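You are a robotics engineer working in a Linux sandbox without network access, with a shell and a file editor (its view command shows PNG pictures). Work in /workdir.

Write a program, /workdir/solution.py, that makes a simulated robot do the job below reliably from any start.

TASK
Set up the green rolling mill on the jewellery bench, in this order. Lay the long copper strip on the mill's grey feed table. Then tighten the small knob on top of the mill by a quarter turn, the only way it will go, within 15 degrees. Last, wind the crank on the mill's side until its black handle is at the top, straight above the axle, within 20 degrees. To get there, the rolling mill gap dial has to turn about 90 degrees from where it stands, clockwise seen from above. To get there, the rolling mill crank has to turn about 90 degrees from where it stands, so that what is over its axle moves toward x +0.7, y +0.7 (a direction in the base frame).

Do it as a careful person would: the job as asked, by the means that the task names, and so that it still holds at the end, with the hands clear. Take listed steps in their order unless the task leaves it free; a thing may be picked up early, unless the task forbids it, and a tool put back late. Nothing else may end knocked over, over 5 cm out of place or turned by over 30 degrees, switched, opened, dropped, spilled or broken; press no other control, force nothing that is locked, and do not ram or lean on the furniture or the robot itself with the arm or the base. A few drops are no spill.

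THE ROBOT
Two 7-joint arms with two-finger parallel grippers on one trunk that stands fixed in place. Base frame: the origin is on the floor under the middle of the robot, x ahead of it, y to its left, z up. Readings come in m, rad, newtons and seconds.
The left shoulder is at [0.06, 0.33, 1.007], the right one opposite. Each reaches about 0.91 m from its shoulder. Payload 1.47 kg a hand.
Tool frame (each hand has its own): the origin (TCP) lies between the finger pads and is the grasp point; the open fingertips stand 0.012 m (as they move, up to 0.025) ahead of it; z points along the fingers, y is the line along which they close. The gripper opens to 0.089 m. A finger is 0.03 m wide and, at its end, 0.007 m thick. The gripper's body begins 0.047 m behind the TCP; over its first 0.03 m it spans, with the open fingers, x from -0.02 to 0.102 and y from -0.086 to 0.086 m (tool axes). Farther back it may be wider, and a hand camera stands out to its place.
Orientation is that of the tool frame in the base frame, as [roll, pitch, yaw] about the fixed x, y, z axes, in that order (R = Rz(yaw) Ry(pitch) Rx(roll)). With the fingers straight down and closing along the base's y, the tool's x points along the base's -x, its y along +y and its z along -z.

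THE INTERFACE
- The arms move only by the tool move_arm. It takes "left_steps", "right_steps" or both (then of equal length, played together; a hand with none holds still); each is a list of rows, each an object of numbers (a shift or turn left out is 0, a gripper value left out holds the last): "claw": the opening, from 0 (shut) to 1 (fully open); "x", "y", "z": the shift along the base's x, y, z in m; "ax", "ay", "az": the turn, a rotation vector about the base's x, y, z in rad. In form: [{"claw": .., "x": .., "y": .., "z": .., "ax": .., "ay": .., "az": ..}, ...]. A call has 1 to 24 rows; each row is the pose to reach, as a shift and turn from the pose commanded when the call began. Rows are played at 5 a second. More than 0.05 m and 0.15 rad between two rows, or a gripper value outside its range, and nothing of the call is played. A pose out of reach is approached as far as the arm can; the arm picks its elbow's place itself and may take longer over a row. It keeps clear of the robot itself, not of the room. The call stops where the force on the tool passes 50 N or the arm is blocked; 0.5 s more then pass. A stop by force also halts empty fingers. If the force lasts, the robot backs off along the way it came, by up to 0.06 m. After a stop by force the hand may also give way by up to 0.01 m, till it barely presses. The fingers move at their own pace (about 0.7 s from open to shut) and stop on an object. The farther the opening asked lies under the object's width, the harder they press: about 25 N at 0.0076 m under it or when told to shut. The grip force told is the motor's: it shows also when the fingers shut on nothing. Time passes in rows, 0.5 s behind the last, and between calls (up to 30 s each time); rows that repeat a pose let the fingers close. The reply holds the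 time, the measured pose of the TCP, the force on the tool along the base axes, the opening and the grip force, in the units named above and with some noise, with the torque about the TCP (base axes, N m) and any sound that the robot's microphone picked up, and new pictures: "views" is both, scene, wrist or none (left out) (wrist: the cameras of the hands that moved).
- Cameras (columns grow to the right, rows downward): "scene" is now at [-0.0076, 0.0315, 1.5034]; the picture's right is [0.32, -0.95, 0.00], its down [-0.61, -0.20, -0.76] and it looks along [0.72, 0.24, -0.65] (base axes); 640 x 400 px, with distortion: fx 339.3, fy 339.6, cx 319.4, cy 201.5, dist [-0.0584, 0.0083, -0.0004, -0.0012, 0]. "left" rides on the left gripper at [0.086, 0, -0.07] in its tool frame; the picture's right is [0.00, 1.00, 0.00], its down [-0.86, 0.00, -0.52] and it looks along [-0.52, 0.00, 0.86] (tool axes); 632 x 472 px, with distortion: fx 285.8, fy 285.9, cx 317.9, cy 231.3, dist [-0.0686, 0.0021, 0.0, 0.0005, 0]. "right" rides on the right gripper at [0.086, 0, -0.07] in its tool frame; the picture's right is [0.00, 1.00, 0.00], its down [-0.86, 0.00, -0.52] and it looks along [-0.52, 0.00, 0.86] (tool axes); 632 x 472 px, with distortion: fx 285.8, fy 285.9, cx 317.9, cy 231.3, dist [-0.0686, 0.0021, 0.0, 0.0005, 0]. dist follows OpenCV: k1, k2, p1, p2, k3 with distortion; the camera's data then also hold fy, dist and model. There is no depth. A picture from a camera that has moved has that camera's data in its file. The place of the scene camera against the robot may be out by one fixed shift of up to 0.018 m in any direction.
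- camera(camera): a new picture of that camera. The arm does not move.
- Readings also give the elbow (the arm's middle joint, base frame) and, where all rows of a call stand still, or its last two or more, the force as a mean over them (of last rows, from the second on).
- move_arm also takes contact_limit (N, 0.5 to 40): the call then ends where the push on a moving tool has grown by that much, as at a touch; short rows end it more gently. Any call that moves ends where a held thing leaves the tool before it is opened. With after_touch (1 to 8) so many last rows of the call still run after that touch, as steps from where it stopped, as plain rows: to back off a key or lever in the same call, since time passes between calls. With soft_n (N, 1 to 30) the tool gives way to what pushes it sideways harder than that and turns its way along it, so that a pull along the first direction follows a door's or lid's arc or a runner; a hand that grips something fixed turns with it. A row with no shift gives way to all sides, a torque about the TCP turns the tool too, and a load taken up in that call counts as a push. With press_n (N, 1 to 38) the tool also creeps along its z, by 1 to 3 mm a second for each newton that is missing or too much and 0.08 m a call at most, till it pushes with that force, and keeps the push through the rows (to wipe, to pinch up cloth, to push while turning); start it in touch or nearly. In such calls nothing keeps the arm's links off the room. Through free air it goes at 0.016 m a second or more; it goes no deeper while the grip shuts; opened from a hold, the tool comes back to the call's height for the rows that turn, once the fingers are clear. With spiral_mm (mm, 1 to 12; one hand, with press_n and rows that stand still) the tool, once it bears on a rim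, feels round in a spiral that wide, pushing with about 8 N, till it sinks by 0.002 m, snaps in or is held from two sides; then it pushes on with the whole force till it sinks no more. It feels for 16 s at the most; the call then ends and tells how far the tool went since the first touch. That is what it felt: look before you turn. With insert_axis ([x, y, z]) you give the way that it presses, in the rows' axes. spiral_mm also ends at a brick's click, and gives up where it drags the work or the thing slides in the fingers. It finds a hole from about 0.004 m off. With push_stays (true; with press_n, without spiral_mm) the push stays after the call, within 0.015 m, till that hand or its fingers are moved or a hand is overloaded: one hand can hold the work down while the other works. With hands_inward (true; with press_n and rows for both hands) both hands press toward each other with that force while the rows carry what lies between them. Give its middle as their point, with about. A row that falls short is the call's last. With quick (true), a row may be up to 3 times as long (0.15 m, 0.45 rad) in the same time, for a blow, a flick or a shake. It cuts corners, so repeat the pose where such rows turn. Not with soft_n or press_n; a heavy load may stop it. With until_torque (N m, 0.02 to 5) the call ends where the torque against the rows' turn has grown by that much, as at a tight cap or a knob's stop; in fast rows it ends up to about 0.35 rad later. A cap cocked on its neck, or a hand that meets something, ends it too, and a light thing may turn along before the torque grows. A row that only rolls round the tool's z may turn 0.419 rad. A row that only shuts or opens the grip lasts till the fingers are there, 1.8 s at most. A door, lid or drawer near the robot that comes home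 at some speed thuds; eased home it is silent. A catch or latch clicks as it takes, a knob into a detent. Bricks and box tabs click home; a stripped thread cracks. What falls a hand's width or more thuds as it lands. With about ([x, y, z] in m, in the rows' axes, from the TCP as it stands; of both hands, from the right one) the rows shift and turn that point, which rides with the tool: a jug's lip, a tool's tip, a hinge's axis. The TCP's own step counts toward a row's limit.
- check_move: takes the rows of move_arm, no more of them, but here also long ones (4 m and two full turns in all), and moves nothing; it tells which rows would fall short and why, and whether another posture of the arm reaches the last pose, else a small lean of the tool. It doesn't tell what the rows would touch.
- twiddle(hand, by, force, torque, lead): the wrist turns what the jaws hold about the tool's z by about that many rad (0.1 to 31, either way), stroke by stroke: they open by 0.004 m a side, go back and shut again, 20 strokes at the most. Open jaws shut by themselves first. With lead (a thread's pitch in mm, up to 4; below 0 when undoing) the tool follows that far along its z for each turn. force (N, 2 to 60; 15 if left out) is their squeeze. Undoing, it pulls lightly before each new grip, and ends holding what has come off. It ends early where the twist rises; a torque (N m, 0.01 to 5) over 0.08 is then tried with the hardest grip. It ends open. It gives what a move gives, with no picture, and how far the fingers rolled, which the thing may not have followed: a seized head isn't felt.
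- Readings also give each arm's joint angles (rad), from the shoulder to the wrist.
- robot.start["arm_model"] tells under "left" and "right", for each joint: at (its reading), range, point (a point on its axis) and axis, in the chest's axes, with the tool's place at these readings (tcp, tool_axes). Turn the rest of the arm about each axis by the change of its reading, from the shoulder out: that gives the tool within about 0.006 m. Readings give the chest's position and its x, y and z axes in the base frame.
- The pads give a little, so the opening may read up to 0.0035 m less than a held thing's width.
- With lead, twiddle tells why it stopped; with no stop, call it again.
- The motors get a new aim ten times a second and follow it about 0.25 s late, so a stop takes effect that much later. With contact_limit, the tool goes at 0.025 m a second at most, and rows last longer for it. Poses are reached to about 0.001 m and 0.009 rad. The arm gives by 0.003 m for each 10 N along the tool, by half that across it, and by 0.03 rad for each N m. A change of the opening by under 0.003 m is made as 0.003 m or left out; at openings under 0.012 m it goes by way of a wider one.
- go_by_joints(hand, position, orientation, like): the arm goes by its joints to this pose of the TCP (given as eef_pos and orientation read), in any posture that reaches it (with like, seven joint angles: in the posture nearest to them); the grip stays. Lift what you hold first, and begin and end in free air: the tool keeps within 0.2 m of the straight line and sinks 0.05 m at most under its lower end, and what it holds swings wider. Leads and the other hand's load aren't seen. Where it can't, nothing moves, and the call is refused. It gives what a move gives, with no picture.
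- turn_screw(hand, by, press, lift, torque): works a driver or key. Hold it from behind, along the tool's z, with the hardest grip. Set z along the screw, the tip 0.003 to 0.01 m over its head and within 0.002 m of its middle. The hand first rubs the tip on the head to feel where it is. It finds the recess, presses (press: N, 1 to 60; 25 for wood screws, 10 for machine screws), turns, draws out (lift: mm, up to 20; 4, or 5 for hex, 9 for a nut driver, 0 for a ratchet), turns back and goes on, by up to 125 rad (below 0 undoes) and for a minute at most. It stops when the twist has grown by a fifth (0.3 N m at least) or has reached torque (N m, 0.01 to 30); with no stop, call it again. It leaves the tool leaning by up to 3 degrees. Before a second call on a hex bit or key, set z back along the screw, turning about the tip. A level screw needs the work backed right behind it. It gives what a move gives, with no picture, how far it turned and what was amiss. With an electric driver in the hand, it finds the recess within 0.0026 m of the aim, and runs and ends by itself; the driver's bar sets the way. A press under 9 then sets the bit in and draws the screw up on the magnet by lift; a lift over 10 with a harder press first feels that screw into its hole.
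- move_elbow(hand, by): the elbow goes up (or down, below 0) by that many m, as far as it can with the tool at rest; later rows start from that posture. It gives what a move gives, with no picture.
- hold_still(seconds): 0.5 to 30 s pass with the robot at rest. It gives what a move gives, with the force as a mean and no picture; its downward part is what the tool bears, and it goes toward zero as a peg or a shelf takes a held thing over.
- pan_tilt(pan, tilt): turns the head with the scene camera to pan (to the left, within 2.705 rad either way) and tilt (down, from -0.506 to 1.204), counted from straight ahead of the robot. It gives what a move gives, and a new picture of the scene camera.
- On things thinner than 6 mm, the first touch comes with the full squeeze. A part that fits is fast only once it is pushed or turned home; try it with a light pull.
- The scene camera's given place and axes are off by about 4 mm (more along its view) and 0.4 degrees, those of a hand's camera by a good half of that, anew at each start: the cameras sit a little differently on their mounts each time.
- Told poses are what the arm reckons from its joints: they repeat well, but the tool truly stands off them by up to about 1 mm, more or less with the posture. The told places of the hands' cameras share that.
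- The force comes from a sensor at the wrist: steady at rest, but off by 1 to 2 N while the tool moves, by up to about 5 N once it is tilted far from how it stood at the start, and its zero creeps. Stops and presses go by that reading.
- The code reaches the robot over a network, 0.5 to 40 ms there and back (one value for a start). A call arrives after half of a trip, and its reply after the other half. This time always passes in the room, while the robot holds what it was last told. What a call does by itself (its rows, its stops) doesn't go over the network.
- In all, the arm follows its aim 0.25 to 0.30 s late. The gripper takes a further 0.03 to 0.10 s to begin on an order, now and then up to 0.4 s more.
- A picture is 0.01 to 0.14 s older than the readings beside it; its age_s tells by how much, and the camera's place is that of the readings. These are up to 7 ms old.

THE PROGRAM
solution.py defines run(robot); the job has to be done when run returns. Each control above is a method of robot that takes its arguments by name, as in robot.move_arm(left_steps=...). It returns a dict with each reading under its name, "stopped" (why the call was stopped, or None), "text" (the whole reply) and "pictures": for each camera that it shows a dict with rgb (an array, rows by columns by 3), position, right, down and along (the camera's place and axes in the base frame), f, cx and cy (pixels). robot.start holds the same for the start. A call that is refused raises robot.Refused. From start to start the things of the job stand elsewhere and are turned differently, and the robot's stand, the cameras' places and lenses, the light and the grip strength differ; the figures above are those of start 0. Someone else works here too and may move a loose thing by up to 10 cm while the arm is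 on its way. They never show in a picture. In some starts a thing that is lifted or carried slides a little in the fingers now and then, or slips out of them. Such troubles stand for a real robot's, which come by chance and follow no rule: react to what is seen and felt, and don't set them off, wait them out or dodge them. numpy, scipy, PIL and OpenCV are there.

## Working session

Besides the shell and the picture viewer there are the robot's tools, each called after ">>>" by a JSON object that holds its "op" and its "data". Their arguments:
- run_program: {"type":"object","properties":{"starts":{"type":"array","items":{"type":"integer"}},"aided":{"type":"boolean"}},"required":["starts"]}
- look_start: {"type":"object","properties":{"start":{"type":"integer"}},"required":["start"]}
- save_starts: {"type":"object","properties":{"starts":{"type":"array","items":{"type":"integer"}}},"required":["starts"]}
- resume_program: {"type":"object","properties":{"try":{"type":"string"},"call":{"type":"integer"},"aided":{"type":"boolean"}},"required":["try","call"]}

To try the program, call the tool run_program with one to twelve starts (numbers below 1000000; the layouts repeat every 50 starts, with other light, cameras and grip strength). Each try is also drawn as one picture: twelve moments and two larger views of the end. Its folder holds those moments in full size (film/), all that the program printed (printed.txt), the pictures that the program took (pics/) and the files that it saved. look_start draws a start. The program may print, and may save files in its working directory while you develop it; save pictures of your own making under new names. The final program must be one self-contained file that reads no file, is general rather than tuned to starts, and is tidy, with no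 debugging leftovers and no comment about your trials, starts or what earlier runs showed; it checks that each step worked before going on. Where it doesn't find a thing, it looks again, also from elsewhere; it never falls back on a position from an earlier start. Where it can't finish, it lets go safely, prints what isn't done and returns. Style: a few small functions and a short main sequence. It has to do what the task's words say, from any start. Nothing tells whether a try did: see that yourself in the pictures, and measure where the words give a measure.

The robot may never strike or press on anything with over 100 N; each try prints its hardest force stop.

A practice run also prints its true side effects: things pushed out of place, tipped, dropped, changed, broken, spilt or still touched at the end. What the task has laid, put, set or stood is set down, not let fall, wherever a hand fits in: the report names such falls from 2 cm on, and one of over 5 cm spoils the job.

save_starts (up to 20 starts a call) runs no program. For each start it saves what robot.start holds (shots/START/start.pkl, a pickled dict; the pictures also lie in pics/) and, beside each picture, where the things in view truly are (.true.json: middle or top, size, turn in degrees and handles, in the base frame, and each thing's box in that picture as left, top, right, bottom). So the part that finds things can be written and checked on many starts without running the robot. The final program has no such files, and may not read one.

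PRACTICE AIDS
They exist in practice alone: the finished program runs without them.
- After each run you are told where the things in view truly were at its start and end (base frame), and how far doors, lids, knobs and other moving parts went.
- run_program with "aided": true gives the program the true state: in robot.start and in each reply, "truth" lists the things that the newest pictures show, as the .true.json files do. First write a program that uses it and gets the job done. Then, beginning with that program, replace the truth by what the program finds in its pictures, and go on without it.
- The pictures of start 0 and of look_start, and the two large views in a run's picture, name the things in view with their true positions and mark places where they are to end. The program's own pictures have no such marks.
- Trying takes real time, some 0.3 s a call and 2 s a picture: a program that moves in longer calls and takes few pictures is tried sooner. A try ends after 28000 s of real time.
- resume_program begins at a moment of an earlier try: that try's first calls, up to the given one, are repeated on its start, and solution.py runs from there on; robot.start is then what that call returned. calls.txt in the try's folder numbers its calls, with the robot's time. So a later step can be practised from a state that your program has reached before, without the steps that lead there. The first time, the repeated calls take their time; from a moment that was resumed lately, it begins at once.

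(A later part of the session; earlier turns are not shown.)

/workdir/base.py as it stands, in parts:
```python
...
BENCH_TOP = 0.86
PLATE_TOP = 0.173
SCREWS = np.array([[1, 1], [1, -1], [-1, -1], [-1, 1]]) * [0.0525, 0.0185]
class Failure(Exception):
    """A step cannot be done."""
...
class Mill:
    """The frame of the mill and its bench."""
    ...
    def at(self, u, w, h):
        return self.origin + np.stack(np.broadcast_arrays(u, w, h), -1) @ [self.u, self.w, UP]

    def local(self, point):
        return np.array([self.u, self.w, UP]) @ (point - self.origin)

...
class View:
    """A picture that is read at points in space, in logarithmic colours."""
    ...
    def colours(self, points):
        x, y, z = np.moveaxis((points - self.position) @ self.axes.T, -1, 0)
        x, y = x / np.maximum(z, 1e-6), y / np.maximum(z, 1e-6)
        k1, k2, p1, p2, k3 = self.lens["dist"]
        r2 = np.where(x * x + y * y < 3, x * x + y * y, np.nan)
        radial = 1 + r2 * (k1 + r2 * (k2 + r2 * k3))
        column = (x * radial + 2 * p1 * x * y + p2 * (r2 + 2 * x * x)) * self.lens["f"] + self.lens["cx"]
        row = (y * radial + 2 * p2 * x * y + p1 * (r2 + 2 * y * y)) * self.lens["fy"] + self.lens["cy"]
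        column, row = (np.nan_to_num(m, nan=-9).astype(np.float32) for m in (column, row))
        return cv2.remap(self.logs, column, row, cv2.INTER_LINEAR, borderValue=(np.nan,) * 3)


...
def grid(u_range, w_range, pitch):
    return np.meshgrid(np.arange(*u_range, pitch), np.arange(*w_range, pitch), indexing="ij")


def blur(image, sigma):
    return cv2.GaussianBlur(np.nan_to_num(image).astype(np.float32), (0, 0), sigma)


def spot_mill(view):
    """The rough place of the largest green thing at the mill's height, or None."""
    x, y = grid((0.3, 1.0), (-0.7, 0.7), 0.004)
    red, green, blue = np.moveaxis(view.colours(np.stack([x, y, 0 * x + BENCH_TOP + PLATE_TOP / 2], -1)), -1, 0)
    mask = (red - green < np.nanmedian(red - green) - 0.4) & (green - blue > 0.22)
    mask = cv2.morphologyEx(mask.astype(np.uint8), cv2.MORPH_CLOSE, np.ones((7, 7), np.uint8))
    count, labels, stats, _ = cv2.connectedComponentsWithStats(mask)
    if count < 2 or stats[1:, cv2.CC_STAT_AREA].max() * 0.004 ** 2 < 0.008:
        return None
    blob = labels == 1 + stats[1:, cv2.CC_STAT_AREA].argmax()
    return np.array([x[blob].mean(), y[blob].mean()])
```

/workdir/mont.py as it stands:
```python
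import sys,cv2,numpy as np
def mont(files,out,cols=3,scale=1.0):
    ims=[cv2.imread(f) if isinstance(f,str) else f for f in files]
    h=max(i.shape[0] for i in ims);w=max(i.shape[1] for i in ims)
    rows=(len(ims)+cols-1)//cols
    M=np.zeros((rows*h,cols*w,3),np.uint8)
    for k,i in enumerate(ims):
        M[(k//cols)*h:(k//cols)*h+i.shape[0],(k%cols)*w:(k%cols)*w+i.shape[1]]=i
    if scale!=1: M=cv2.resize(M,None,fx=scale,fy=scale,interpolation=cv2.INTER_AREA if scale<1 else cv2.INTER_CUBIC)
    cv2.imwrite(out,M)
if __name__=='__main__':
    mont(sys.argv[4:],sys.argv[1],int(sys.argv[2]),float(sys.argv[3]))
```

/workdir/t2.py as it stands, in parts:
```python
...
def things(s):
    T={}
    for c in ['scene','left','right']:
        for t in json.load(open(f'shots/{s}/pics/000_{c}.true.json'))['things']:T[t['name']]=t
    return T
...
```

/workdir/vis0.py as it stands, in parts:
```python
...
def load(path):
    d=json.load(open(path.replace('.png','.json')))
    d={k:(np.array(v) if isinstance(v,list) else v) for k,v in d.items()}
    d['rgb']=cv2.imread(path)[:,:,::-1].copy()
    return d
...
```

>>> {"op": "run_program", "data": {"starts": [0,3,5,7,10,12,13,14], "aided": true}}

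```text
start 0: the program ran to its end; ended at 21 s after 13 calls; force stops 0; side effects: none; picture: runs/012_start0/film.png
truly, at the start (base frame, m): copper strip middle [0.217, 0.498, 0.861], turned -131.0 degrees; rolling mill feed table top [0.576, 0.194, 0.945], turned -45.0 degrees; rolling mill gap dial middle [0.622, 0.24, 1.047], turned to 0.0 degrees (shut 0.0, open 210.0); rolling mill crank middle [0.698, 0.121, 0.922], turned to 90.0 degrees (shut 0.0, open 360.0)
truly, at the end (base frame, m): copper strip middle [0.217, 0.498, 0.861], turned -131.0 degrees; rolling mill feed table top [0.576, 0.194, 0.945], turned -45.0 degrees; rolling mill gap dial middle [0.622, 0.24, 1.047], turned to 0.0 degrees (shut 0.0, open 210.0); rolling mill crank middle [0.698, 0.121, 0.922], turned to 90.0 degrees (shut 0.0, open 360.0); nylon jaw pliers middle [0.392, 0.413, 0.865], turned 57.0 degrees; nylon jaw pliers jaw middle [0.406, 0.389, 0.865], turned to 0.0 degrees (shut 0.0, open 24.0); resin pendant middle [0.446, 0.53, 0.863], turned -45.0 degrees; brass blank middle [0.41, 0.594, 0.861], turned 45.0 degrees; steel bench block middle [0.347, 0.672, 0.875], turned -45.0 degrees; resin pendant middle [0.488, 0.488, 0.863], turned -45.0 degrees; copper offcut middle [0.548, 0.414, 0.861], turned 45.0 degrees; copper offcut middle [0.552, 0.368, 0.861], turned 54.0 degrees; thread tension dial middle [0.171, -0.878, 0.998], turned to 90.0 degrees (shut 0.0, open 180.0); resin bottle middle [0.644, 0.474, 0.91], turned -45.0 degrees; copper offcut middle [0.612, 0.385, 0.861], turned 51.0 degrees; resin lamp short cure button middle [0.608, 0.679, 0.947], slid to -0.0 (shut 0.0, open 0.002)
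truly, parts that move: rolling mill gap dial turns from 0 (shut) to 210 (open) degrees: 0 at the start, 0 to 0 on the way, 0 at the end; rolling mill crank turns from 0 (shut) to 360 (open) degrees: 90 at the start, 90 to 90 on the way, 90 at the end; upper roller bearings slides from 0 (shut) to 1 (open) mm: -0.2 at the start, -0.2 to -0.2 on the way, -0.2 at the end; upper mill roller turns from 0 (shut) to 360 (open) degrees: 30 at the start, 30 to 30 on the way, 30 at the end; lower mill roller turns from 0 (shut) to 360 (open) degrees: -30 at the start, -30 to -30 on the way, -30 at the end; nylon jaw pliers jaw turns from 0 (shut) to 24 (open) degrees: 0 at the start, 0 to 0 on the way, 0 at the end; coil winder crank turns from 0 (shut) to 360 (open) degrees: -0 at the start, -0 to -0 on the way, -0 at the end; work lamp switch slides from 0 (shut) to 2 (open) mm: -0 at the start, -0 to -0 on the way, -0 at the end
left [-0.866, -0.463, -0.026, 1.632, -0.014, 1.97, -0.892]
right [-0.867, -0.463, -0.028, 1.63, -0.01, 1.972, -0.895]
coarse err [ 0.05003643 -0.00751548]
[0.375, 0.094, -0.017, 1.592, -0.239, 1.349, 1.185]
[0.22, -0.028, -0.206, 1.754, 0.182, 1.227, -0.822]
[-0.456, -0.955, -0.01, 2.396, -0.086, 1.452, 0.321]

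start 3: the program ran to its end; ended at 23 s after 14 calls; force stops 0; side effects: none; picture: runs/012_start3/film.png
truly, at the start (base frame, m): copper strip middle [0.693, 0.124, 0.861], turned 81.0 degrees; rolling mill feed table top [0.594, -0.27, 0.945], turned -90.0 degrees; rolling mill gap dial middle [0.66, -0.27, 1.047], turned to 0.0 degrees (shut 0.0, open 210.0); rolling mill crank middle [0.629, -0.407, 0.922], turned to 90.0 degrees (shut 0.0, open 360.0)
truly, at the end (base frame, m): copper strip middle [0.693, 0.124, 0.861], turned 81.0 degrees; rolling mill feed table top [0.594, -0.27, 0.945], turned -90.0 degrees; rolling mill gap dial middle [0.66, -0.27, 1.047], turned to 0.0 degrees (shut 0.0, open 210.0); rolling mill crank middle [0.629, -0.407, 0.922], turned to 90.0 degrees (shut 0.0, open 360.0); nylon jaw pliers middle [0.62, 0.015, 0.865], turned 12.0 degrees; nylon jaw pliers jaw middle [0.613, -0.012, 0.865], turned to 0.0 degrees (shut 0.0, open 24.0); resin pendant middle [0.74, 0.06, 0.863], turned -90.0 degrees; brass blank middle [0.76, 0.13, 0.861], turned 0.0 degrees; steel bench block middle [0.77, 0.23, 0.875], turned -90.0 degrees; resin pendant middle [0.74, 0.0, 0.863], turned -90.0 degrees; copper offcut middle [0.73, -0.095, 0.861], turned 0.0 degrees; copper offcut middle [0.7, -0.13, 0.861], turned 9.0 degrees; resin bottle middle [0.84, -0.12, 0.91], turned -90.0 degrees; copper offcut middle [0.755, -0.16, 0.861], turned 6.0 degrees; resin lamp short cure button middle [0.96, 0.05, 0.947], slid to -0.0 (shut 0.0, open 0.002); rouge bar middle [0.8, 0.4, 0.872], turned 10.0 degrees
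truly, parts that move: rolling mill gap dial turns from 0 (shut) to 210 (open) degrees: 0 at the start, 0 to 0 on the way, 0 at the end; rolling mill crank turns from 0 (shut) to 360 (open) degrees: 90 at the start, 90 to 90 on the way, 90 at the end; upper roller bearings slides from 0 (shut) to 1 (open) mm: -0.2 at the start, -0.2 to -0.2 on the way, -0.2 at the end; upper mill roller turns from 0 (shut) to 360 (open) degrees: 30 at the start, 30 to 30 on the way, 30 at the end; lower mill roller turns from 0 (shut) to 360 (open) degrees: -30 at the start, -30 to -30 on the way, -30 at the end; nylon jaw pliers jaw turns from 0 (shut) to 24 (open) degrees: 0 at the start, 0 to 0 on the way, 0 at the end; coil winder crank turns from 0 (shut) to 360 (open) degrees: -0 at the start, -0 to -0 on the way, -0 at the end; work lamp switch slides from 0 (shut) to 2 (open) mm: -0 at the start, -0 to -0 on the way, -0 at the end
right [-0.874, -0.457, -0.023, 1.628, -0.01, 1.974, -0.895]
left [-0.871, -0.461, -0.026, 1.628, -0.01, 1.974, -0.899]
coarse err [ 0.04764196 -0.02428811]
[0.255, -0.003, -0.129, 1.742, -0.038, 1.147, 0.14]
[0.374, 0.794, -0.197, 0.504, -0.117, 1.909, 1.765]
[0.216, 0.068, 0.204, 1.597, -0.124, 1.244, 0.442]

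start 5: the program crashed; ended at 7 s after 4 calls; force stops 0; side effects: none; picture: runs/012_start5/film.png
truly, at the start (base frame, m): copper strip middle [0.354, 0.679, 0.861], turned -146.0 degrees; rolling mill feed table top [0.682, 0.229, 0.945], turned -45.0 degrees; rolling mill gap dial middle [0.728, 0.276, 1.047], turned to 0.0 degrees (shut 0.0, open 210.0); rolling mill crank middle [0.804, 0.157, 0.922], turned to 90.0 degrees (shut 0.0, open 360.0)
truly, at the end (base frame, m): copper strip middle [0.354, 0.679, 0.861], turned -146.0 degrees; rolling mill feed table top [0.682, 0.229, 0.945], turned -45.0 degrees; rolling mill gap dial middle [0.728, 0.276, 1.047], turned to 0.0 degrees (shut 0.0, open 210.0); rolling mill crank middle [0.804, 0.157, 0.922], turned to 90.0 degrees (shut 0.0, open 360.0); thread tension dial middle [0.277, -0.843, 0.998], turned to 90.0 degrees (shut 0.0, open 180.0); sewing machine start button middle [0.281, -0.847, 0.95], slid to -0.0 (shut 0.0, open 0.002)
truly, parts that move: rolling mill gap dial turns from 0 (shut) to 210 (open) degrees: 0 at the start, 0 to 0 on the way, 0 at the end; rolling mill crank turns from 0 (shut) to 360 (open) degrees: 90 at the start, 90 to 90 on the way, 90 at the end; thread tension dial turns from 0 (shut) to 180 (open) degrees: 90 at the start, 90 to 90 on the way, 90 at the end; sewing machine start button slides from 0 (shut) to 2 (open) mm: -0 at the start, -0 to -0 on the way, -0 at the end
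left [-0.867, -0.461, -0.028, 1.63, -0.012, 1.972, -0.901]
right [-0.874, -0.457, -0.024, 1.625, -0.012, 1.976, -0.901]
coarse err [0.06941456 0.00999051]
Traceback (most recent call last):
  File "solution.py", line 174, in run
    arm.swing(m.at(0,0,.38),m.downward(0,.26),CAMERA);arm.look()
    ~~~~~~~~~^^^^^^^^^^^^^^^^^^^^^^^^^^^^^^^^^^^^^^^^
  File "solution.py", line 132, in swing
    self.state = self.robot.go_by_joints(
                 ~~~~~~~~~~~~~~~~~~~~~~~^
Refused: it found no way there; nothing moved

start 7: the program ran to its end; ended at 23 s after 13 calls; force stops 0; side effects: none; picture: runs/012_start7/film.png
truly, at the start (base frame, m): copper strip middle [0.359, 0.641, 0.861], turned -167.0 degrees; rolling mill feed table top [0.646, 0.264, 0.945], turned -45.0 degrees; rolling mill gap dial middle [0.693, 0.311, 1.047], turned to 0.0 degrees (shut 0.0, open 210.0); rolling mill crank middle [0.768, 0.192, 0.922], turned to 90.0 degrees (shut 0.0, open 360.0)
truly, at the end (base frame, m): copper strip middle [0.359, 0.641, 0.861], turned -167.0 degrees; rolling mill feed table top [0.646, 0.264, 0.945], turned -45.0 degrees; rolling mill gap dial middle [0.693, 0.311, 1.047], turned to 0.0 degrees (shut 0.0, open 210.0); rolling mill crank middle [0.768, 0.192, 0.922], turned to 90.0 degrees (shut 0.0, open 360.0); nylon jaw pliers middle [0.463, 0.484, 0.865], turned 57.0 degrees; nylon jaw pliers jaw middle [0.477, 0.46, 0.865], turned to 0.0 degrees (shut 0.0, open 24.0); resin pendant middle [0.516, 0.601, 0.863], turned -45.0 degrees; brass blank middle [0.481, 0.665, 0.861], turned 45.0 degrees; steel bench block middle [0.417, 0.742, 0.875], turned -45.0 degrees; resin pendant middle [0.559, 0.558, 0.863], turned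 -45.0 degrees; thread tension dial middle [0.241, -0.807, 0.998], turned to 90.0 degrees (shut 0.0, open 180.0); copper offcut middle [0.619, 0.484, 0.861], turned 45.0 degrees; copper offcut middle [0.622, 0.438, 0.861], turned 54.0 degrees; sewing machine start button middle [0.246, -0.811, 0.95], slid to -0.0 (shut 0.0, open 0.002); resin bottle middle [0.714, 0.544, 0.91], turned -45.0 degrees; copper offcut middle [0.682, 0.456, 0.861], turned 51.0 degrees
truly, parts that move: rolling mill gap dial turns from 0 (shut) to 210 (open) degrees: 0 at the start, 0 to 0 on the way, 0 at the end; rolling mill crank turns from 0 (shut) to 360 (open) degrees: 90 at the start, 90 to 90 on the way, 90 at the end; upper roller bearings slides from 0 (shut) to 1 (open) mm: -0.2 at the start, -0.2 to -0.2 on the way, -0.2 at the end; upper mill roller turns from 0 (shut) to 360 (open) degrees: 30 at the start, 30 to 30 on the way, 30 at the end; lower mill roller turns from 0 (shut) to 360 (open) degrees: -30 at the start, -30 to -30 on the way, -30 at the end; coil winder crank turns from 0 (shut) to 360 (open) degrees: -0 at the start, -0 to -0 on the way, -0 at the end; nylon jaw pliers jaw turns from 0 (shut) to 24 (open) degrees: 0 at the start, 0 to 0 on the way, 0 at the end; work lamp switch slides from 0 (shut) to 2 (open) mm: -0 at the start, -0 to -0 on the way, -0 at the end
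left [-0.86, -0.461, -0.026, 1.627, -0.017, 1.972, -0.888]
right [-0.866, -0.463, -0.03, 1.632, -0.012, 1.97, -0.894]
coarse err [0.05664214 0.01614716]
[0.321, 0.276, -0.159, 1.368, -0.175, 1.347, 0.983]
[-0.047, 0.251, -0.091, 1.403, 0.232, 1.333, -0.955]
[-0.576, -0.614, 0.0, 2.227, -0.058, 1.276, 0.216]

start 10: the program ran to its end; ended at 20 s after 13 calls; force stops 0; side effects: none; picture: runs/012_start10/film.png
truly, at the start (base frame, m): copper strip middle [0.344, 0.413, 0.861], turned 33.0 degrees; rolling mill feed table top [0.646, 0.194, 0.945], turned -45.0 degrees; rolling mill gap dial middle [0.693, 0.24, 1.047], turned to 0.0 degrees (shut 0.0, open 210.0); rolling mill crank middle [0.768, 0.121, 0.922], turned to 90.0 degrees (shut 0.0, open 360.0)
truly, at the end (base frame, m): copper strip middle [0.344, 0.413, 0.861], turned 33.0 degrees; rolling mill feed table top [0.646, 0.194, 0.945], turned -45.0 degrees; rolling mill gap dial middle [0.693, 0.24, 1.047], turned to 0.0 degrees (shut 0.0, open 210.0); rolling mill crank middle [0.768, 0.121, 0.922], turned to 90.0 degrees (shut 0.0, open 360.0); nylon jaw pliers middle [0.463, 0.413, 0.865], turned 57.0 degrees; nylon jaw pliers jaw middle [0.477, 0.389, 0.865], turned to 0.0 degrees (shut 0.0, open 24.0); resin pendant middle [0.516, 0.53, 0.863], turned -45.0 degrees; brass blank middle [0.481, 0.594, 0.861], turned 45.0 degrees; steel bench block middle [0.417, 0.672, 0.875], turned -45.0 degrees; resin pendant middle [0.559, 0.488, 0.863], turned -45.0 degrees; copper offcut middle [0.619, 0.414, 0.861], turned 45.0 degrees; copper offcut middle [0.622, 0.368, 0.861], turned 54.0 degrees; thread tension dial middle [0.241, -0.878, 0.998], turned to 90.0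 degrees (shut 0.0, open 180.0); resin bottle middle [0.714, 0.474, 0.91], turned -45.0 degrees; copper offcut middle [0.682, 0.385, 0.861], turned 51.0 degrees; rouge bar middle [0.318, 0.813, 0.872], turned 55.0 degrees
truly, parts that move: rolling mill gap dial turns from 0 (shut) to 210 (open) degrees: 0 at the start, 0 to 0 on the way, 0 at the end; rolling mill crank turns from 0 (shut) to 360 (open) degrees: 90 at the start, 90 to 90 on the way, 90 at the end; upper roller bearings slides from 0 (shut) to 1 (open) mm: -0.2 at the start, -0.2 to -0.2 on the way, -0.2 at the end; upper mill roller turns from 0 (shut) to 360 (open) degrees: 30 at the start, 30 to 30 on the way, 30 at the end; lower mill roller turns from 0 (shut) to 360 (open) degrees: -30 at the start, -30 to -30 on the way, -30 at the end; nylon jaw pliers jaw turns from 0 (shut) to 24 (open) degrees: 0 at the start, 0 to 0 on the way, 0 at the end; coil winder crank turns from 0 (shut) to 360 (open) degrees: -0 at the start, -0 to -0 on the way, -0 at the end; work lamp switch slides from 0 (shut) to 2 (open) mm: -0 at the start, -0 to -0 on the way, -0 at the end
left [-0.873, -0.461, -0.023, 1.63, -0.012, 1.972, -0.894]
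right [-0.869, -0.461, -0.026, 1.63, -0.012, 1.974, -0.897]
coarse err [0.05080934 0.01422688]
[0.408, 0.347, -0.124, 1.264, -0.19, 1.407, 1.101]
[0.035, 0.237, -0.03, 1.426, 0.192, 1.297, -0.817]
[-0.318, -0.728, -0.023, 2.29, -0.129, 1.346, 0.466]

start 12: the program ran to its end; ended at 23 s after 14 calls; force stops 0; side effects: none; picture: runs/012_start12/film.png
truly, at the start (base frame, m): copper strip middle [0.546, 0.216, 0.861], turned -106.0 degrees; rolling mill feed table top [0.544, -0.32, 0.945], turned -90.0 degrees; rolling mill gap dial middle [0.61, -0.32, 1.047], turned to 0.0 degrees (shut 0.0, open 210.0); rolling mill crank middle [0.579, -0.457, 0.922], turned to 90.0 degrees (shut 0.0, open 360.0)
truly, at the end (base frame, m): copper strip middle [0.546, 0.216, 0.861], turned -106.0 degrees; rolling mill feed table top [0.544, -0.32, 0.945], turned -90.0 degrees; rolling mill gap dial middle [0.61, -0.32, 1.047], turned to 0.0 degrees (shut 0.0, open 210.0); rolling mill crank middle [0.579, -0.457, 0.922], turned to 90.0 degrees (shut 0.0, open 360.0); nylon jaw pliers middle [0.57, -0.035, 0.865], turned 12.0 degrees; nylon jaw pliers jaw middle [0.563, -0.062, 0.865], turned to 0.0 degrees (shut 0.0, open 24.0); resin pendant middle [0.69, 0.01, 0.863], turned -90.0 degrees; brass blank middle [0.71, 0.08, 0.861], turned 0.0 degrees; steel bench block middle [0.72, 0.18, 0.875], turned -90.0 degrees; resin pendant middle [0.69, -0.05, 0.863], turned -90.0 degrees; copper offcut middle [0.68, -0.145, 0.861], turned 0.0 degrees; copper offcut middle [0.65, -0.18, 0.861], turned 9.0 degrees; resin bottle middle [0.79, -0.17, 0.91], turned -90.0 degrees; copper offcut middle [0.705, -0.21, 0.861], turned 6.0 degrees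; resin lamp short cure button middle [0.91, 0.0, 0.947], slid to -0.0 (shut 0.0, open 0.002); rouge bar middle [0.75, 0.35, 0.872], turned 10.0 degrees
truly, parts that move: rolling mill gap dial turns from 0 (shut) to 210 (open) degrees: 0 at the start, 0 to 0 on the way, 0 at the end; rolling mill crank turns from 0 (shut) to 360 (open) degrees: 90 at the start, 90 to 90 on the way, 90 at the end; upper roller bearings slides from 0 (shut) to 1 (open) mm: -0.2 at the start, -0.2 to -0.2 on the way, -0.2 at the end; upper mill roller turns from 0 (shut) to 360 (open) degrees: 30 at the start, 30 to 30 on the way, 30 at the end; lower mill roller turns from 0 (shut) to 360 (open) degrees: -30 at the start, -30 to -30 on the way, -30 at the end; nylon jaw pliers jaw turns from 0 (shut) to 24 (open) degrees: 0 at the start, 0 to 0 on the way, 0 at the end; coil winder crank turns from 0 (shut) to 360 (open) degrees: -0 at the start, -0 to -0 on the way, -0 at the end; work lamp switch slides from 0 (shut) to 2 (open) mm: -0 at the start, -0 to -0 on the way, -0 at the end
right [-0.874, -0.457, -0.023, 1.627, -0.01, 1.976, -0.895]
left [-0.871, -0.459, -0.026, 1.628, -0.01, 1.974, -0.899]
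coarse err [ 0.01623325 -0.02228784]
[0.035, -0.187, -0.012, 1.939, -0.009, 1.131, 0.028]
[0.168, 0.353, 0.115, 1.213, -0.295, 1.649, 1.84]
[0.298, -0.005, 0.248, 1.677, -0.141, 1.251, 0.578]

start 13: the program ran to its end; ended at 19 s after 13 calls; force stops 0; side effects: none; picture: runs/012_start13/film.png
truly, at the start (base frame, m): copper strip middle [0.301, 0.499, 0.861], turned -164.0 degrees; rolling mill feed table top [0.611, 0.229, 0.945], turned -45.0 degrees; rolling mill gap dial middle [0.658, 0.276, 1.047], turned to 0.0 degrees (shut 0.0, open 210.0); rolling mill crank middle [0.733, 0.157, 0.922], turned to 90.0 degrees (shut 0.0, open 360.0)
truly, at the end (base frame, m): copper strip middle [0.301, 0.499, 0.861], turned -164.0 degrees; rolling mill feed table top [0.611, 0.229, 0.945], turned -45.0 degrees; rolling mill gap dial middle [0.658, 0.276, 1.047], turned to 0.0 degrees (shut 0.0, open 210.0); rolling mill crank middle [0.733, 0.157, 0.922], turned to 90.0 degrees (shut 0.0, open 360.0); nylon jaw pliers middle [0.427, 0.449, 0.865], turned 57.0 degrees; nylon jaw pliers jaw middle [0.441, 0.425, 0.865], turned to 0.0 degrees (shut 0.0, open 24.0); resin pendant middle [0.481, 0.566, 0.863], turned -45.0 degrees; brass blank middle [0.445, 0.629, 0.861], turned 45.0 degrees; steel bench block middle [0.382, 0.707, 0.875], turned -45.0 degrees; resin pendant middle [0.523, 0.523, 0.863], turned -45.0 degrees; copper offcut middle [0.583, 0.449, 0.861], turned 45.0 degrees; thread tension dial middle [0.206, -0.842, 0.998], turned to 90.0 degrees (shut 0.0, open 180.0); copper offcut middle [0.587, 0.403, 0.861], turned 54.0 degrees; sewing machine start button middle [0.21, -0.847, 0.95], slid to -0.0 (shut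 0.0, open 0.002); resin bottle middle [0.679, 0.509, 0.91], turned -45.0 degrees; copper offcut middle [0.647, 0.421, 0.861], turned 51.0 degrees
truly, parts that move: rolling mill gap dial turns from 0 (shut) to 210 (open) degrees: 0 at the start, 0 to 0 on the way, 0 at the end; rolling mill crank turns from 0 (shut) to 360 (open) degrees: 90 at the start, 90 to 90 on the way, 90 at the end; upper roller bearings slides from 0 (shut) to 1 (open) mm: -0.2 at the start, -0.2 to -0.2 on the way, -0.2 at the end; upper mill roller turns from 0 (shut) to 360 (open) degrees: 30 at the start, 30 to 30 on the way, 30 at the end; lower mill roller turns from 0 (shut) to 360 (open) degrees: -30 at the start, -30 to -30 on the way, -30 at the end; nylon jaw pliers jaw turns from 0 (shut) to 24 (open) degrees: 0 at the start, 0 to 0 on the way, 0 at the end; coil winder crank turns from 0 (shut) to 360 (open) degrees: -0 at the start, -0 to -0 on the way, -0 at the end; work lamp switch slides from 0 (shut) to 2 (open) mm: -0 at the start, -0 to -0 on the way, -0 at the end
left [-0.867, -0.457, -0.028, 1.627, -0.01, 1.976, -0.895]
right [-0.867, -0.459, -0.028, 1.627, -0.012, 1.974, -0.897]
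coarse err [0.05106192 0.03926718]
[0.326, 0.173, -0.066, 1.497, -0.218, 1.342, 1.091]
[0.059, 0.108, -0.129, 1.592, 0.215, 1.272, -0.899]
[-0.548, -0.784, 0.003, 2.323, -0.058, 1.353, 0.241]

start 14: the program ran to its end; ended at 22 s after 14 calls; force stops 0; side effects: none; picture: runs/012_start14/film.png
truly, at the start (base frame, m): copper strip middle [0.513, 0.292, 0.861], turned 88.0 degrees; rolling mill feed table top [0.494, -0.27, 0.945], turned -90.0 degrees; rolling mill gap dial middle [0.56, -0.27, 1.047], turned to 0.0 degrees (shut 0.0, open 210.0); rolling mill crank middle [0.529, -0.407, 0.922], turned to 90.0 degrees (shut 0.0, open 360.0)
truly, at the end (base frame, m): copper strip middle [0.513, 0.292, 0.861], turned 88.0 degrees; rolling mill feed table top [0.494, -0.27, 0.945], turned -90.0 degrees; rolling mill gap dial middle [0.56, -0.27, 1.047], turned to 0.0 degrees (shut 0.0, open 210.0); rolling mill crank middle [0.529, -0.407, 0.922], turned to 90.0 degrees (shut 0.0, open 360.0); nylon jaw pliers middle [0.52, 0.015, 0.865], turned 12.0 degrees; nylon jaw pliers jaw middle [0.513, -0.012, 0.865], turned to 0.0 degrees (shut 0.0, open 24.0); resin pendant middle [0.64, 0.06, 0.863], turned -90.0 degrees; brass blank middle [0.66, 0.13, 0.861], turned 0.0 degrees; steel bench block middle [0.67, 0.23, 0.875], turned -90.0 degrees; resin pendant middle [0.64, 0.0, 0.863], turned -90.0 degrees; copper offcut middle [0.63, -0.095, 0.861], turned 0.0 degrees; copper offcut middle [0.6, -0.13, 0.861], turned 9.0 degrees; resin bottle middle [0.74, -0.12, 0.91], turned -90.0 degrees; copper offcut middle [0.655, -0.16, 0.861], turned 6.0 degrees; resin lamp short cure button middle [0.86, 0.05, 0.947], slid to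 -0.0 (shut 0.0, open 0.002); rouge bar middle [0.7, 0.4, 0.872], turned 10.0 degrees
truly, parts that move: rolling mill gap dial turns from 0 (shut) to 210 (open) degrees: 0 at the start, 0 to 0 on the way, 0 at the end; rolling mill crank turns from 0 (shut) to 360 (open) degrees: 90 at the start, 90 to 90 on the way, 90 at the end; upper roller bearings slides from 0 (shut) to 1 (open) mm: -0.2 at the start, -0.2 to -0.2 on the way, -0.2 at the end; upper mill roller turns from 0 (shut) to 360 (open) degrees: 30 at the start, 30 to 30 on the way, 30 at the end; lower mill roller turns from 0 (shut) to 360 (open) degrees: -30 at the start, -30 to -30 on the way, -30 at the end; coil winder crank turns from 0 (shut) to 360 (open) degrees: -0 at the start, -0 to -0 on the way, -0 at the end; nylon jaw pliers jaw turns from 0 (shut) to 24 (open) degrees: 0 at the start, 0 to 0 on the way, 0 at the end; work lamp switch slides from 0 (shut) to 2 (open) mm: -0 at the start, -0 to -0 on the way, -0 at the end
right [-0.869, -0.457, -0.026, 1.627, -0.012, 1.974, -0.895]
left [-0.867, -0.459, -0.026, 1.628, -0.014, 1.974, -0.894]
coarse err [ 0.0579202  -0.03212286]
[0.145, -0.344, 0.007, 2.086, -0.037, 1.14, 0.162]
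[0.14, 0.222, 0.264, 1.391, -0.295, 1.637, 1.97]
[0.471, -0.241, 0.033, 1.927, -0.126, 1.229, 0.531]
```

```bash
cd /workdir && ls runs/012_start0/pics/*.png runs/012_start14/pics/*.png; python3 mont.py v/a.png 5 0.62 $(for s in 0 7 14 3; do ls runs/012_start$s/pics/*.png | tail -5; done)
```

```text
runs/012_start0/pics/000_left.png
runs/012_start0/pics/000_right.png
runs/012_start0/pics/000_scene.png
runs/012_start0/pics/004_scene.png
runs/012_start0/pics/006_left.png
runs/012_start0/pics/009_left.png
runs/012_start0/pics/011_left.png
runs/012_start0/pics/014_left.png
runs/012_start0/pics/016_left.png
runs/012_start14/pics/000_left.png
runs/012_start14/pics/000_right.png
runs/012_start14/pics/000_scene.png
runs/012_start14/pics/004_scene.png
runs/012_start14/pics/006_right.png
runs/012_start14/pics/008_right.png
runs/012_start14/pics/011_right.png
runs/012_start14/pics/013_right.png
runs/012_start14/pics/017_left.png
```

View /workdir/v/a.png

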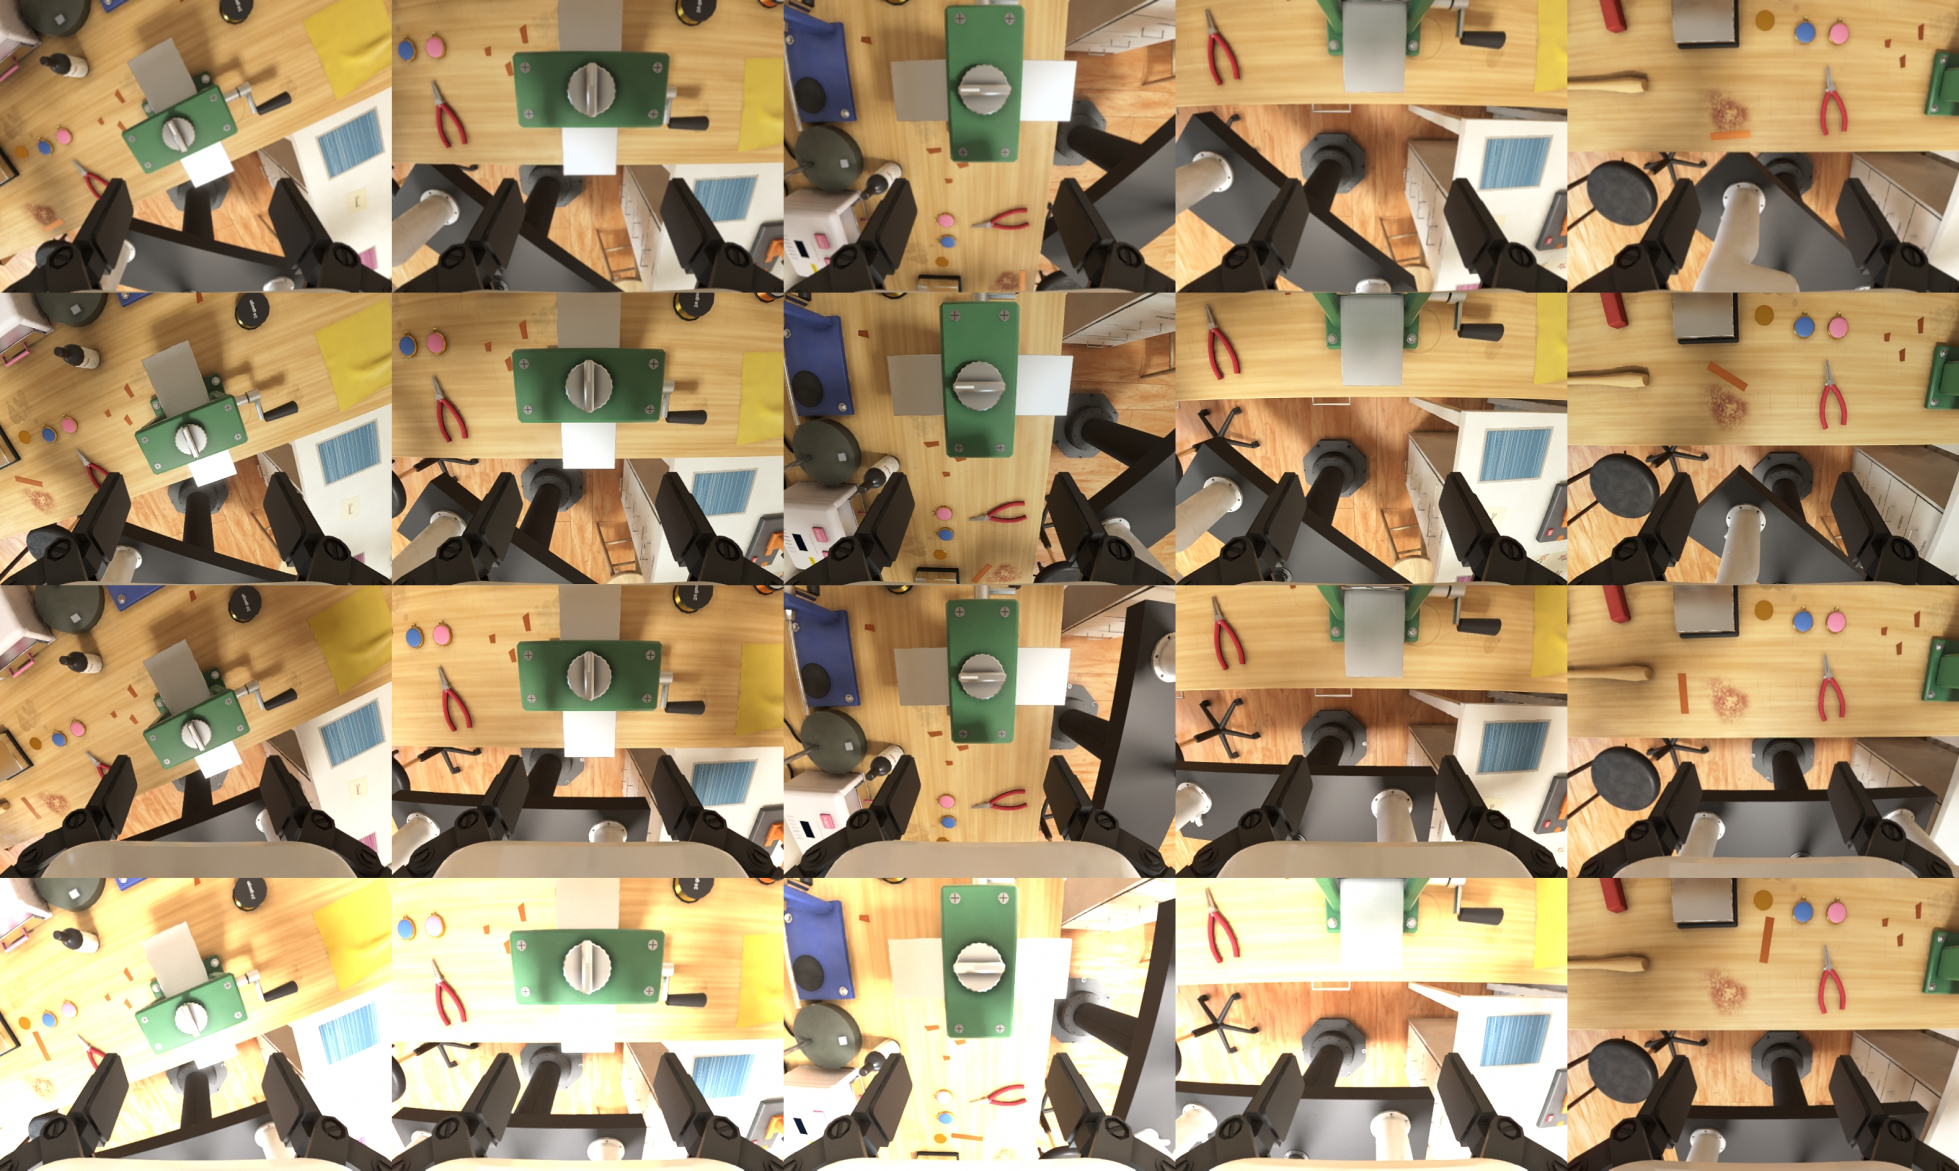

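```bash
cd /workdir && python3 - <<'E'
import cv2,numpy as np,glob
for s in range(36):
    o=f'{s}:'
    for c in ['left','right','scene']:
        im=cv2.imread(f'shots/{s}/pics/000_{c}.png');o+=f' {im.mean():.0f}/{(im[...,2]>250).mean():.2f}'
    print(o,end=' | ')
print()
for s in (3,14,0):
  for f in sorted(glob.glob(f'runs/012_start{s}/pics/*.png')):
    im=cv2.imread(f);print(f[5:],round(im.mean()),round((im[...,2]>250).mean(),2),end='; ')
E
python3 mont.py v/a.png 3 1 runs/012_start3/pics/000_right.png runs/012_start3/pics/000_left.png runs/012_start0/pics/016_left.png
```

```text
0: 125/0.00 113/0.00 139/0.08 | 1: 127/0.03 123/0.00 125/0.00 | 2: 116/0.01 117/0.01 129/0.00 | 3: 125/0.00 191/0.54 141/0.05 | 4: 125/0.03 120/0.00 133/0.04 | 5: 133/0.07 109/0.00 139/0.04 | 6: 128/0.07 105/0.00 122/0.00 | 7: 141/0.03 120/0.00 136/0.00 | 8: 118/0.00 129/0.00 144/0.03 | 9: 106/0.00 124/0.01 132/0.00 | 10: 115/0.00 138/0.12 112/0.00 | 11: 120/0.00 120/0.00 138/0.02 | 12: 106/0.00 120/0.02 117/0.01 | 13: 120/0.01 136/0.03 120/0.00 | 14: 121/0.00 115/0.00 97/0.00 | 15: 134/0.04 117/0.00 123/0.00 | 16: 117/0.00 132/0.10 151/0.10 | 17: 127/0.01 129/0.12 133/0.00 | 18: 120/0.00 129/0.04 139/0.00 | 19: 119/0.01 104/0.00 144/0.02 | 20: 126/0.04 118/0.00 147/0.03 | 21: 122/0.00 123/0.01 147/0.07 | 22: 108/0.00 120/0.06 110/0.00 | 23: 121/0.01 122/0.02 132/0.01 | 24: 123/0.04 113/0.00 143/0.11 | 25: 120/0.03 120/0.03 132/0.03 | 26: 132/0.03 111/0.00 136/0.01 | 27: 112/0.00 124/0.02 128/0.03 | 28: 114/0.00 125/0.08 132/0.01 | 29: 133/0.03 133/0.02 144/0.04 | 30: 107/0.00 114/0.00 151/0.10 | 31: 108/0.00 120/0.00 126/0.00 | 32: 134/0.04 114/0.00 149/0.12 | 33: 122/0.00 96/0.00 131/0.00 | 34: 117/0.00 122/0.00 159/0.09 | 35: 110/0.00 126/0.02 131/0.00 | 
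012_start3/pics/000_left.png 125 0.0; 012_start3/pics/000_right.png 191 0.54; 012_start3/pics/000_scene.png 141 0.05; 012_start3/pics/004_scene.png 135 0.0; 012_start3/pics/006_right.png 194 0.62; 012_start3/pics/008_right.png 191 0.61; 012_start3/pics/011_right.png 182 0.52; 012_start3/pics/013_right.png 190 0.58; 012_start3/pics/017_left.png 132 0.02; 012_start14/pics/000_left.png 121 0.0; 012_start14/pics/000_right.png 115 0.0; 012_start14/pics/000_scene.png 97 0.0; 012_start14/pics/004_scene.png 110 0.0; 012_start14/pics/006_right.png 132 0.08; 012_start14/pics/008_right.png 137 0.1; 012_start14/pics/011_right.png 124 0.05; 012_start14/pics/013_right.png 132 0.04; 012_start14/pics/017_left.png 135 0.03; 012_start0/pics/000_left.png 125 0.0; 012_start0/pics/000_right.png 113 0.0; 012_start0/pics/000_scene.png 139 0.08; 012_start0/pics/004_scene.png 139 0.0; 012_start0/pics/006_left.png 132 0.04; 012_start0/pics/009_left.png 124 0.0; 012_start0/pics/011_left.png 115 0.0; 012_start0/pics/014_left.png 138 0.07; 012_start0/pics/016_left.png 131 0.01; 
```

View /workdir/v/a.png

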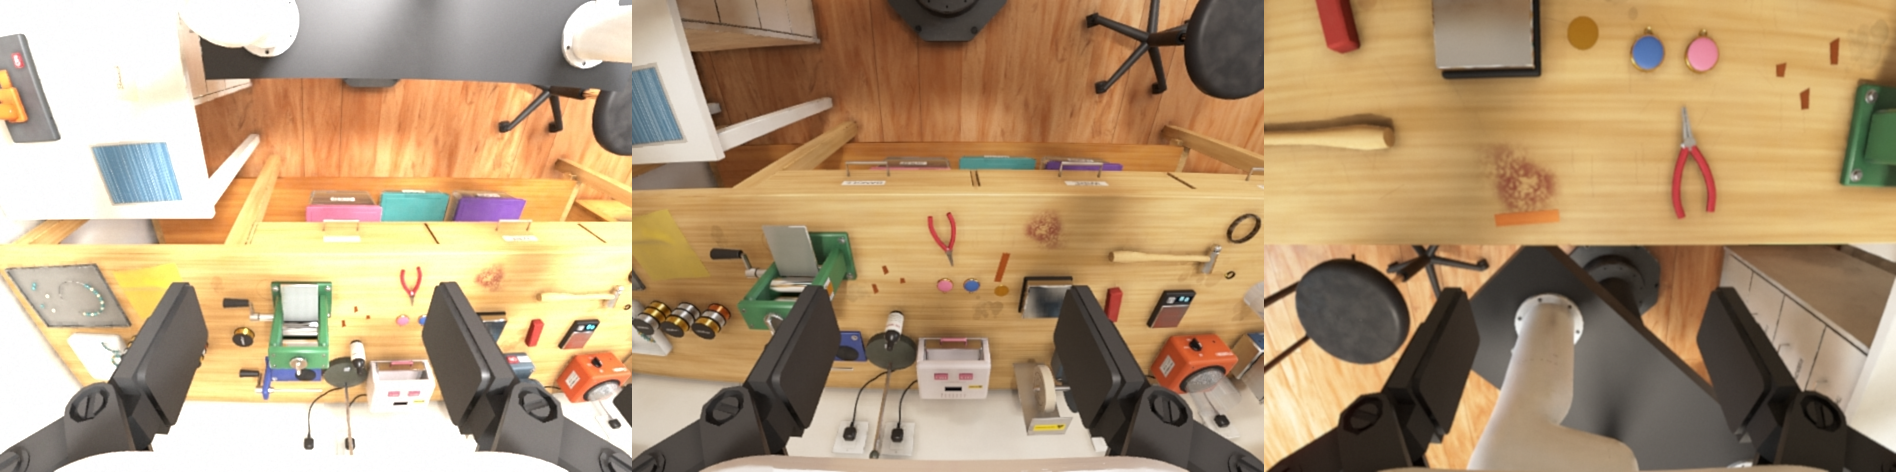

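```bash
cd /workdir && python3 - <<'E'
s=open('base.py').read()
s=s.replace("""        return cv2.remap(self.logs, column, row, cv2.INTER_LINEAR, borderValue=(np.nan,) * 3)
""","""        return np.moveaxis(cv2.remap(self.logs, column, row, cv2.INTER_LINEAR, borderValue=(np.nan,) * 3), -1, 0)
""")
s=s.replace("red, green, blue = np.moveaxis(view.colours(np.stack([x, y, 0 * x + BENCH_TOP + PLATE_TOP / 2], -1)), -1, 0)","red, green, blue = view.colours(np.stack([x, y, 0 * x + BENCH_TOP + 0.75 * PLATE_TOP], -1))")
s+='''

def swivel(points, heading):
    """Points (u, w) turned by a heading."""
    return points @ [[np.cos(heading), -np.sin(heading)], [np.sin(heading), np.cos(heading)]]


def see_screws(view, mill):
    """Where the four screws of the top plate appear in the base frame, or None."""
    u, w = grid((-0.16, 0.16), (-0.16, 0.16), 0.001)
    red, green, _ = view.colours(mill.at(u, w, PLATE_TOP))
    disc = cv2.getStructuringElement(cv2.MORPH_ELLIPSE, (13, 13))
    holes = cv2.morphologyEx(blur(np.maximum(green - red, 0), 0.7), cv2.MORPH_BLACKHAT, disc)
    heat, best, spots = blur(holes, 2.5), 0.05, None
    for heading in np.radians(np.arange(-80, 80, 2)):
        offsets = np.rint(swivel(SCREWS, heading) / 0.001).astype(int)
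        score = np.min([np.roll(heat, -offset, (0, 1)) for offset in offsets], 0)
        if score.max() > best:
            best, spots = score.max(), np.unravel_index(score.argmax(), score.shape) + offsets
    if spots is None or spots.min() < 7 or spots.max() > len(u) - 8:
        return None
    windows = [np.s_[i - 7:i + 8, j - 7:j + 8] for i, j in spots]
    return np.array([mill.at(np.average(u[k], weights=holes[k] ** 2), np.average(w[k], weights=holes[k] ** 2), PLATE_TOP)
                     for k in windows])


def fit_mill(guess, sightings):
    """The mill's frame and the offset of the hand camera on its mount that explain the sightings."""
    def errors(values):
        model = Mill(*values[:3]).at(*SCREWS.T, PLATE_TOP)
        misses = [values[3:] * 0.1]
        for rotation, camera, screws in sightings:
            rays, eye = screws - camera, camera + rotation @ values[3:]
            misses.append((eye + rays * (model[:, 2:] - eye[2]) / rays[:, 2:] - model).ravel())
        return np.concatenate(misses)

    fit = least_squares(errors, np.r_[guess.origin[:2], guess.yaw, 0, 0, 0])
    if np.abs(fit.fun).max() > 0.003:
        raise Failure("the pictures of the mill do not agree")
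    return Mill(*fit.x[:3]), fit.x[3:]
'''
open('base.py','w').write(s)
E
cat > t5.py <<'E'
from base import *
from vis0 import load
from t2 import things
import glob,json
np.set_printoptions(precision=1,suppress=True,linewidth=200)
def toolrot(c):
    T=np.array([[0,1,0],[-.857,0,-.515],[-.515,0,.857]]);return np.array([c['right'],c['down'],c['along']]).T@T
if __name__=='__main__':
  for s in range(36):
    p=spot_mill(View(load(f'shots/{s}/pics/000_scene.png')))
    print(s,None if p is None else np.round((p-things(s)['rolling mill gap dial']['pivot'][:2])*1000),end='; ')
  print()
  for gain in (1,1.7,.4):
   for s in (0,3,7,10,12,13,14):
    T=things(s);d=T['rolling mill gap dial']['pivot'];true=Mill(d[0],d[1],np.radians(T['rolling mill feed table']['yaw']+90))
    F=sorted(glob.glob(f'runs/012_start{s}/pics/*.png'))[-6:]
    p=spot_mill(View(load(F[0])));m=Mill(*p,np.arctan2(p[1],p[0]));S=[];o=''
    for f in F[1:4]:
        c=load(f);c['rgb']=np.clip(c['rgb']*float(gain if s!=3 else 1),0,255);v=View(c);sc=see_screws(v,m)
        if sc is None:print('none',f);continue
        S.append((toolrot(c),v.position,sc));m,sh=fit_mill(m,S)
        L=np.array([true.local(x)[:2] for x in sc]);o+=str((L*np.sign(SCREWS)).mean(0)*1000)
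    print(gain,s,'coarse',(p-d[:2])*1000,o,'err',true.local(m.origin)[:2]*1000,round(np.degrees(m.yaw-true.yaw),2),'shift',sh*1000)
E
python3 t5.py
```

```text
0 [ -4. -22.]; 1 [-10.   1.]; 2 [ -3. -11.]; 3 [-6. -8.]; 4 [ -2. -19.]; 5 [ -7. -10.]; 6 [-24.  12.]; 7 [-10. -10.]; 8 [ -4. -10.]; 9 [-15.  14.]; 10 [-21.  -3.]; 11 [ 7. 12.]; 12 [-34.   6.]; 13 [55. -3.]; 14 [12. -8.]; 15 [-2.  5.]; 16 [-25.   1.]; 17 [4. 2.]; 18 [-34. -17.]; 19 [-1.  1.]; 20 [-34.  15.]; 21 [-29.  -1.]; 22 [-12.  -9.]; 23 [-25.   6.]; 24 [-17.  -4.]; 25 [ 0. 13.]; 26 [-27.  12.]; 27 [-8. -3.]; 28 [-3. -6.]; 29 [-25.  15.]; 30 [ 4. -2.]; 31 [-20.  10.]; 32 [ 7. 17.]; 33 [-13.   6.]; 34 [-16.   3.]; 35 [-36.  -8.]; 
1 0 coarse [ -2.3 -25.4] [54.3 19.2][55.4 19.5][55.4 19.6] err [-0.4 -0. ] -0.04 shift [-2.5 -1.1  8.2]
1 3 coarse [-6.8 -2.1] [54.  19.1][54.9 19.3][54.8 19.4] err [-0.2 -0.3] 0.13 shift [-2.9  0.5  6.5]
1 7 coarse [-1.9 -8.9] [54.  19.1][54.7 19.3][55.1 19.4] err [-0.2 -0.2] -0.04 shift [-0.4  1.4  7.5]
1 10 coarse [-8.5 -5.3] [51.9 18.4][52.3 18.4][52.2 18.5] err [0.5 0.8] -0.11 shift [-0.3 -0.4 -0.7]
1 12 coarse [-31.3   3.2] [54.  19.1][55.  19.4][55.1 19.5] err [-0.3 -0.4] -0.14 shift [-4.4 -1.3  6.3]
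1 13 coarse [-3.1 15.1] [52.9 18.7][53.1 18.7][53.3 18.9] err [ 0.4 -1.3] -0.27 shift [0.5 2.8 4.1]
1 14 coarse [11.2 -9.2] [51.3 18.2][51.5 18.2][51.4 18.2] err [ 0.2 -0.2] -0.02 shift [ 0.3 -2.3 -2.6]
1.7 0 coarse [ -2.3 -25.4] [54.3 19.2][55.4 19.5][55.4 19.6] err [-0.4 -0. ] -0.04 shift [-2.5 -1.1  8.2]
1.7 3 coarse [-6.8 -2.1] [54.  19.1][54.9 19.3][54.8 19.4] err [-0.2 -0.3] 0.13 shift [-2.9  0.5  6.5]
1.7 7 coarse [-1.9 -8.9] [54.  19.3][54.7 19.3][55.  19.5] err [-0.2 -0.2] 0.02 shift [-0.3  1.4  7.6]
1.7 10 coarse [-8.5 -5.3] [51.9 18.4][52.3 18.4][52.2 18.5] err [0.5 0.8] -0.11 shift [-0.3 -0.4 -0.7]
1.7 12 coarse [-31.3   3.2] [54.  19.1][55.  19.4][55.1 19.5] err [-0.3 -0.5] -0.14 shift [-4.4 -1.3  6.3]
none runs/012_start13/pics/006_left.png
1.7 13 coarse [-3.1 15.1] [53.1 18.7][53.3 18.9] err [ 1.  -0.7] -0.21 shift [0.2 2.7 2.2]
1.7 14 coarse [11.2 -9.2] [51.3 18.3][51.6 18.2][51.4 18.2] err [ 0.2 -0.3] 0.03 shift [ 0.3 -2.3 -2.4]
0.4 0 coarse [ -2.3 -25.4] [54.3 19.2][55.4 19.5][55.4 19.6] err [-0.4 -0. ] -0.06 shift [-2.5 -1.1  8.2]
0.4 3 coarse [-6.8 -2.1] [54.  19.1][54.9 19.3][54.8 19.4] err [-0.2 -0.3] 0.13 shift [-2.9  0.5  6.5]
0.4 7 coarse [-1.9 -8.9] [54.  19.1][54.8 19.3][55.1 19.4] err [-0.2 -0.2] -0.02 shift [-0.4  1.4  7.5]
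0.4 10 coarse [-8.5 -5.3] [51.9 18.3][52.3 18.4][52.2 18.4] err [0.5 0.8] -0.11 shift [-0.3 -0.5 -0.7]
0.4 12 coarse [-31.3   3.2] [54.  19.1][55.  19.4][55.1 19.5] err [-0.3 -0.4] -0.18 shift [-4.3 -1.3  6.3]
0.4 13 coarse [-3.1 15.1] [52.9 18.7][53.1 18.7][53.3 18.9] err [ 0.4 -1.3] -0.27 shift [0.5 2.8 4.1]
0.4 14 coarse [11.2 -9.2] [51.3 18.2][51.5 18.2][51.4 18.2] err [ 0.2 -0.2] -0.02 shift [ 0.3 -2.3 -2.6]
```

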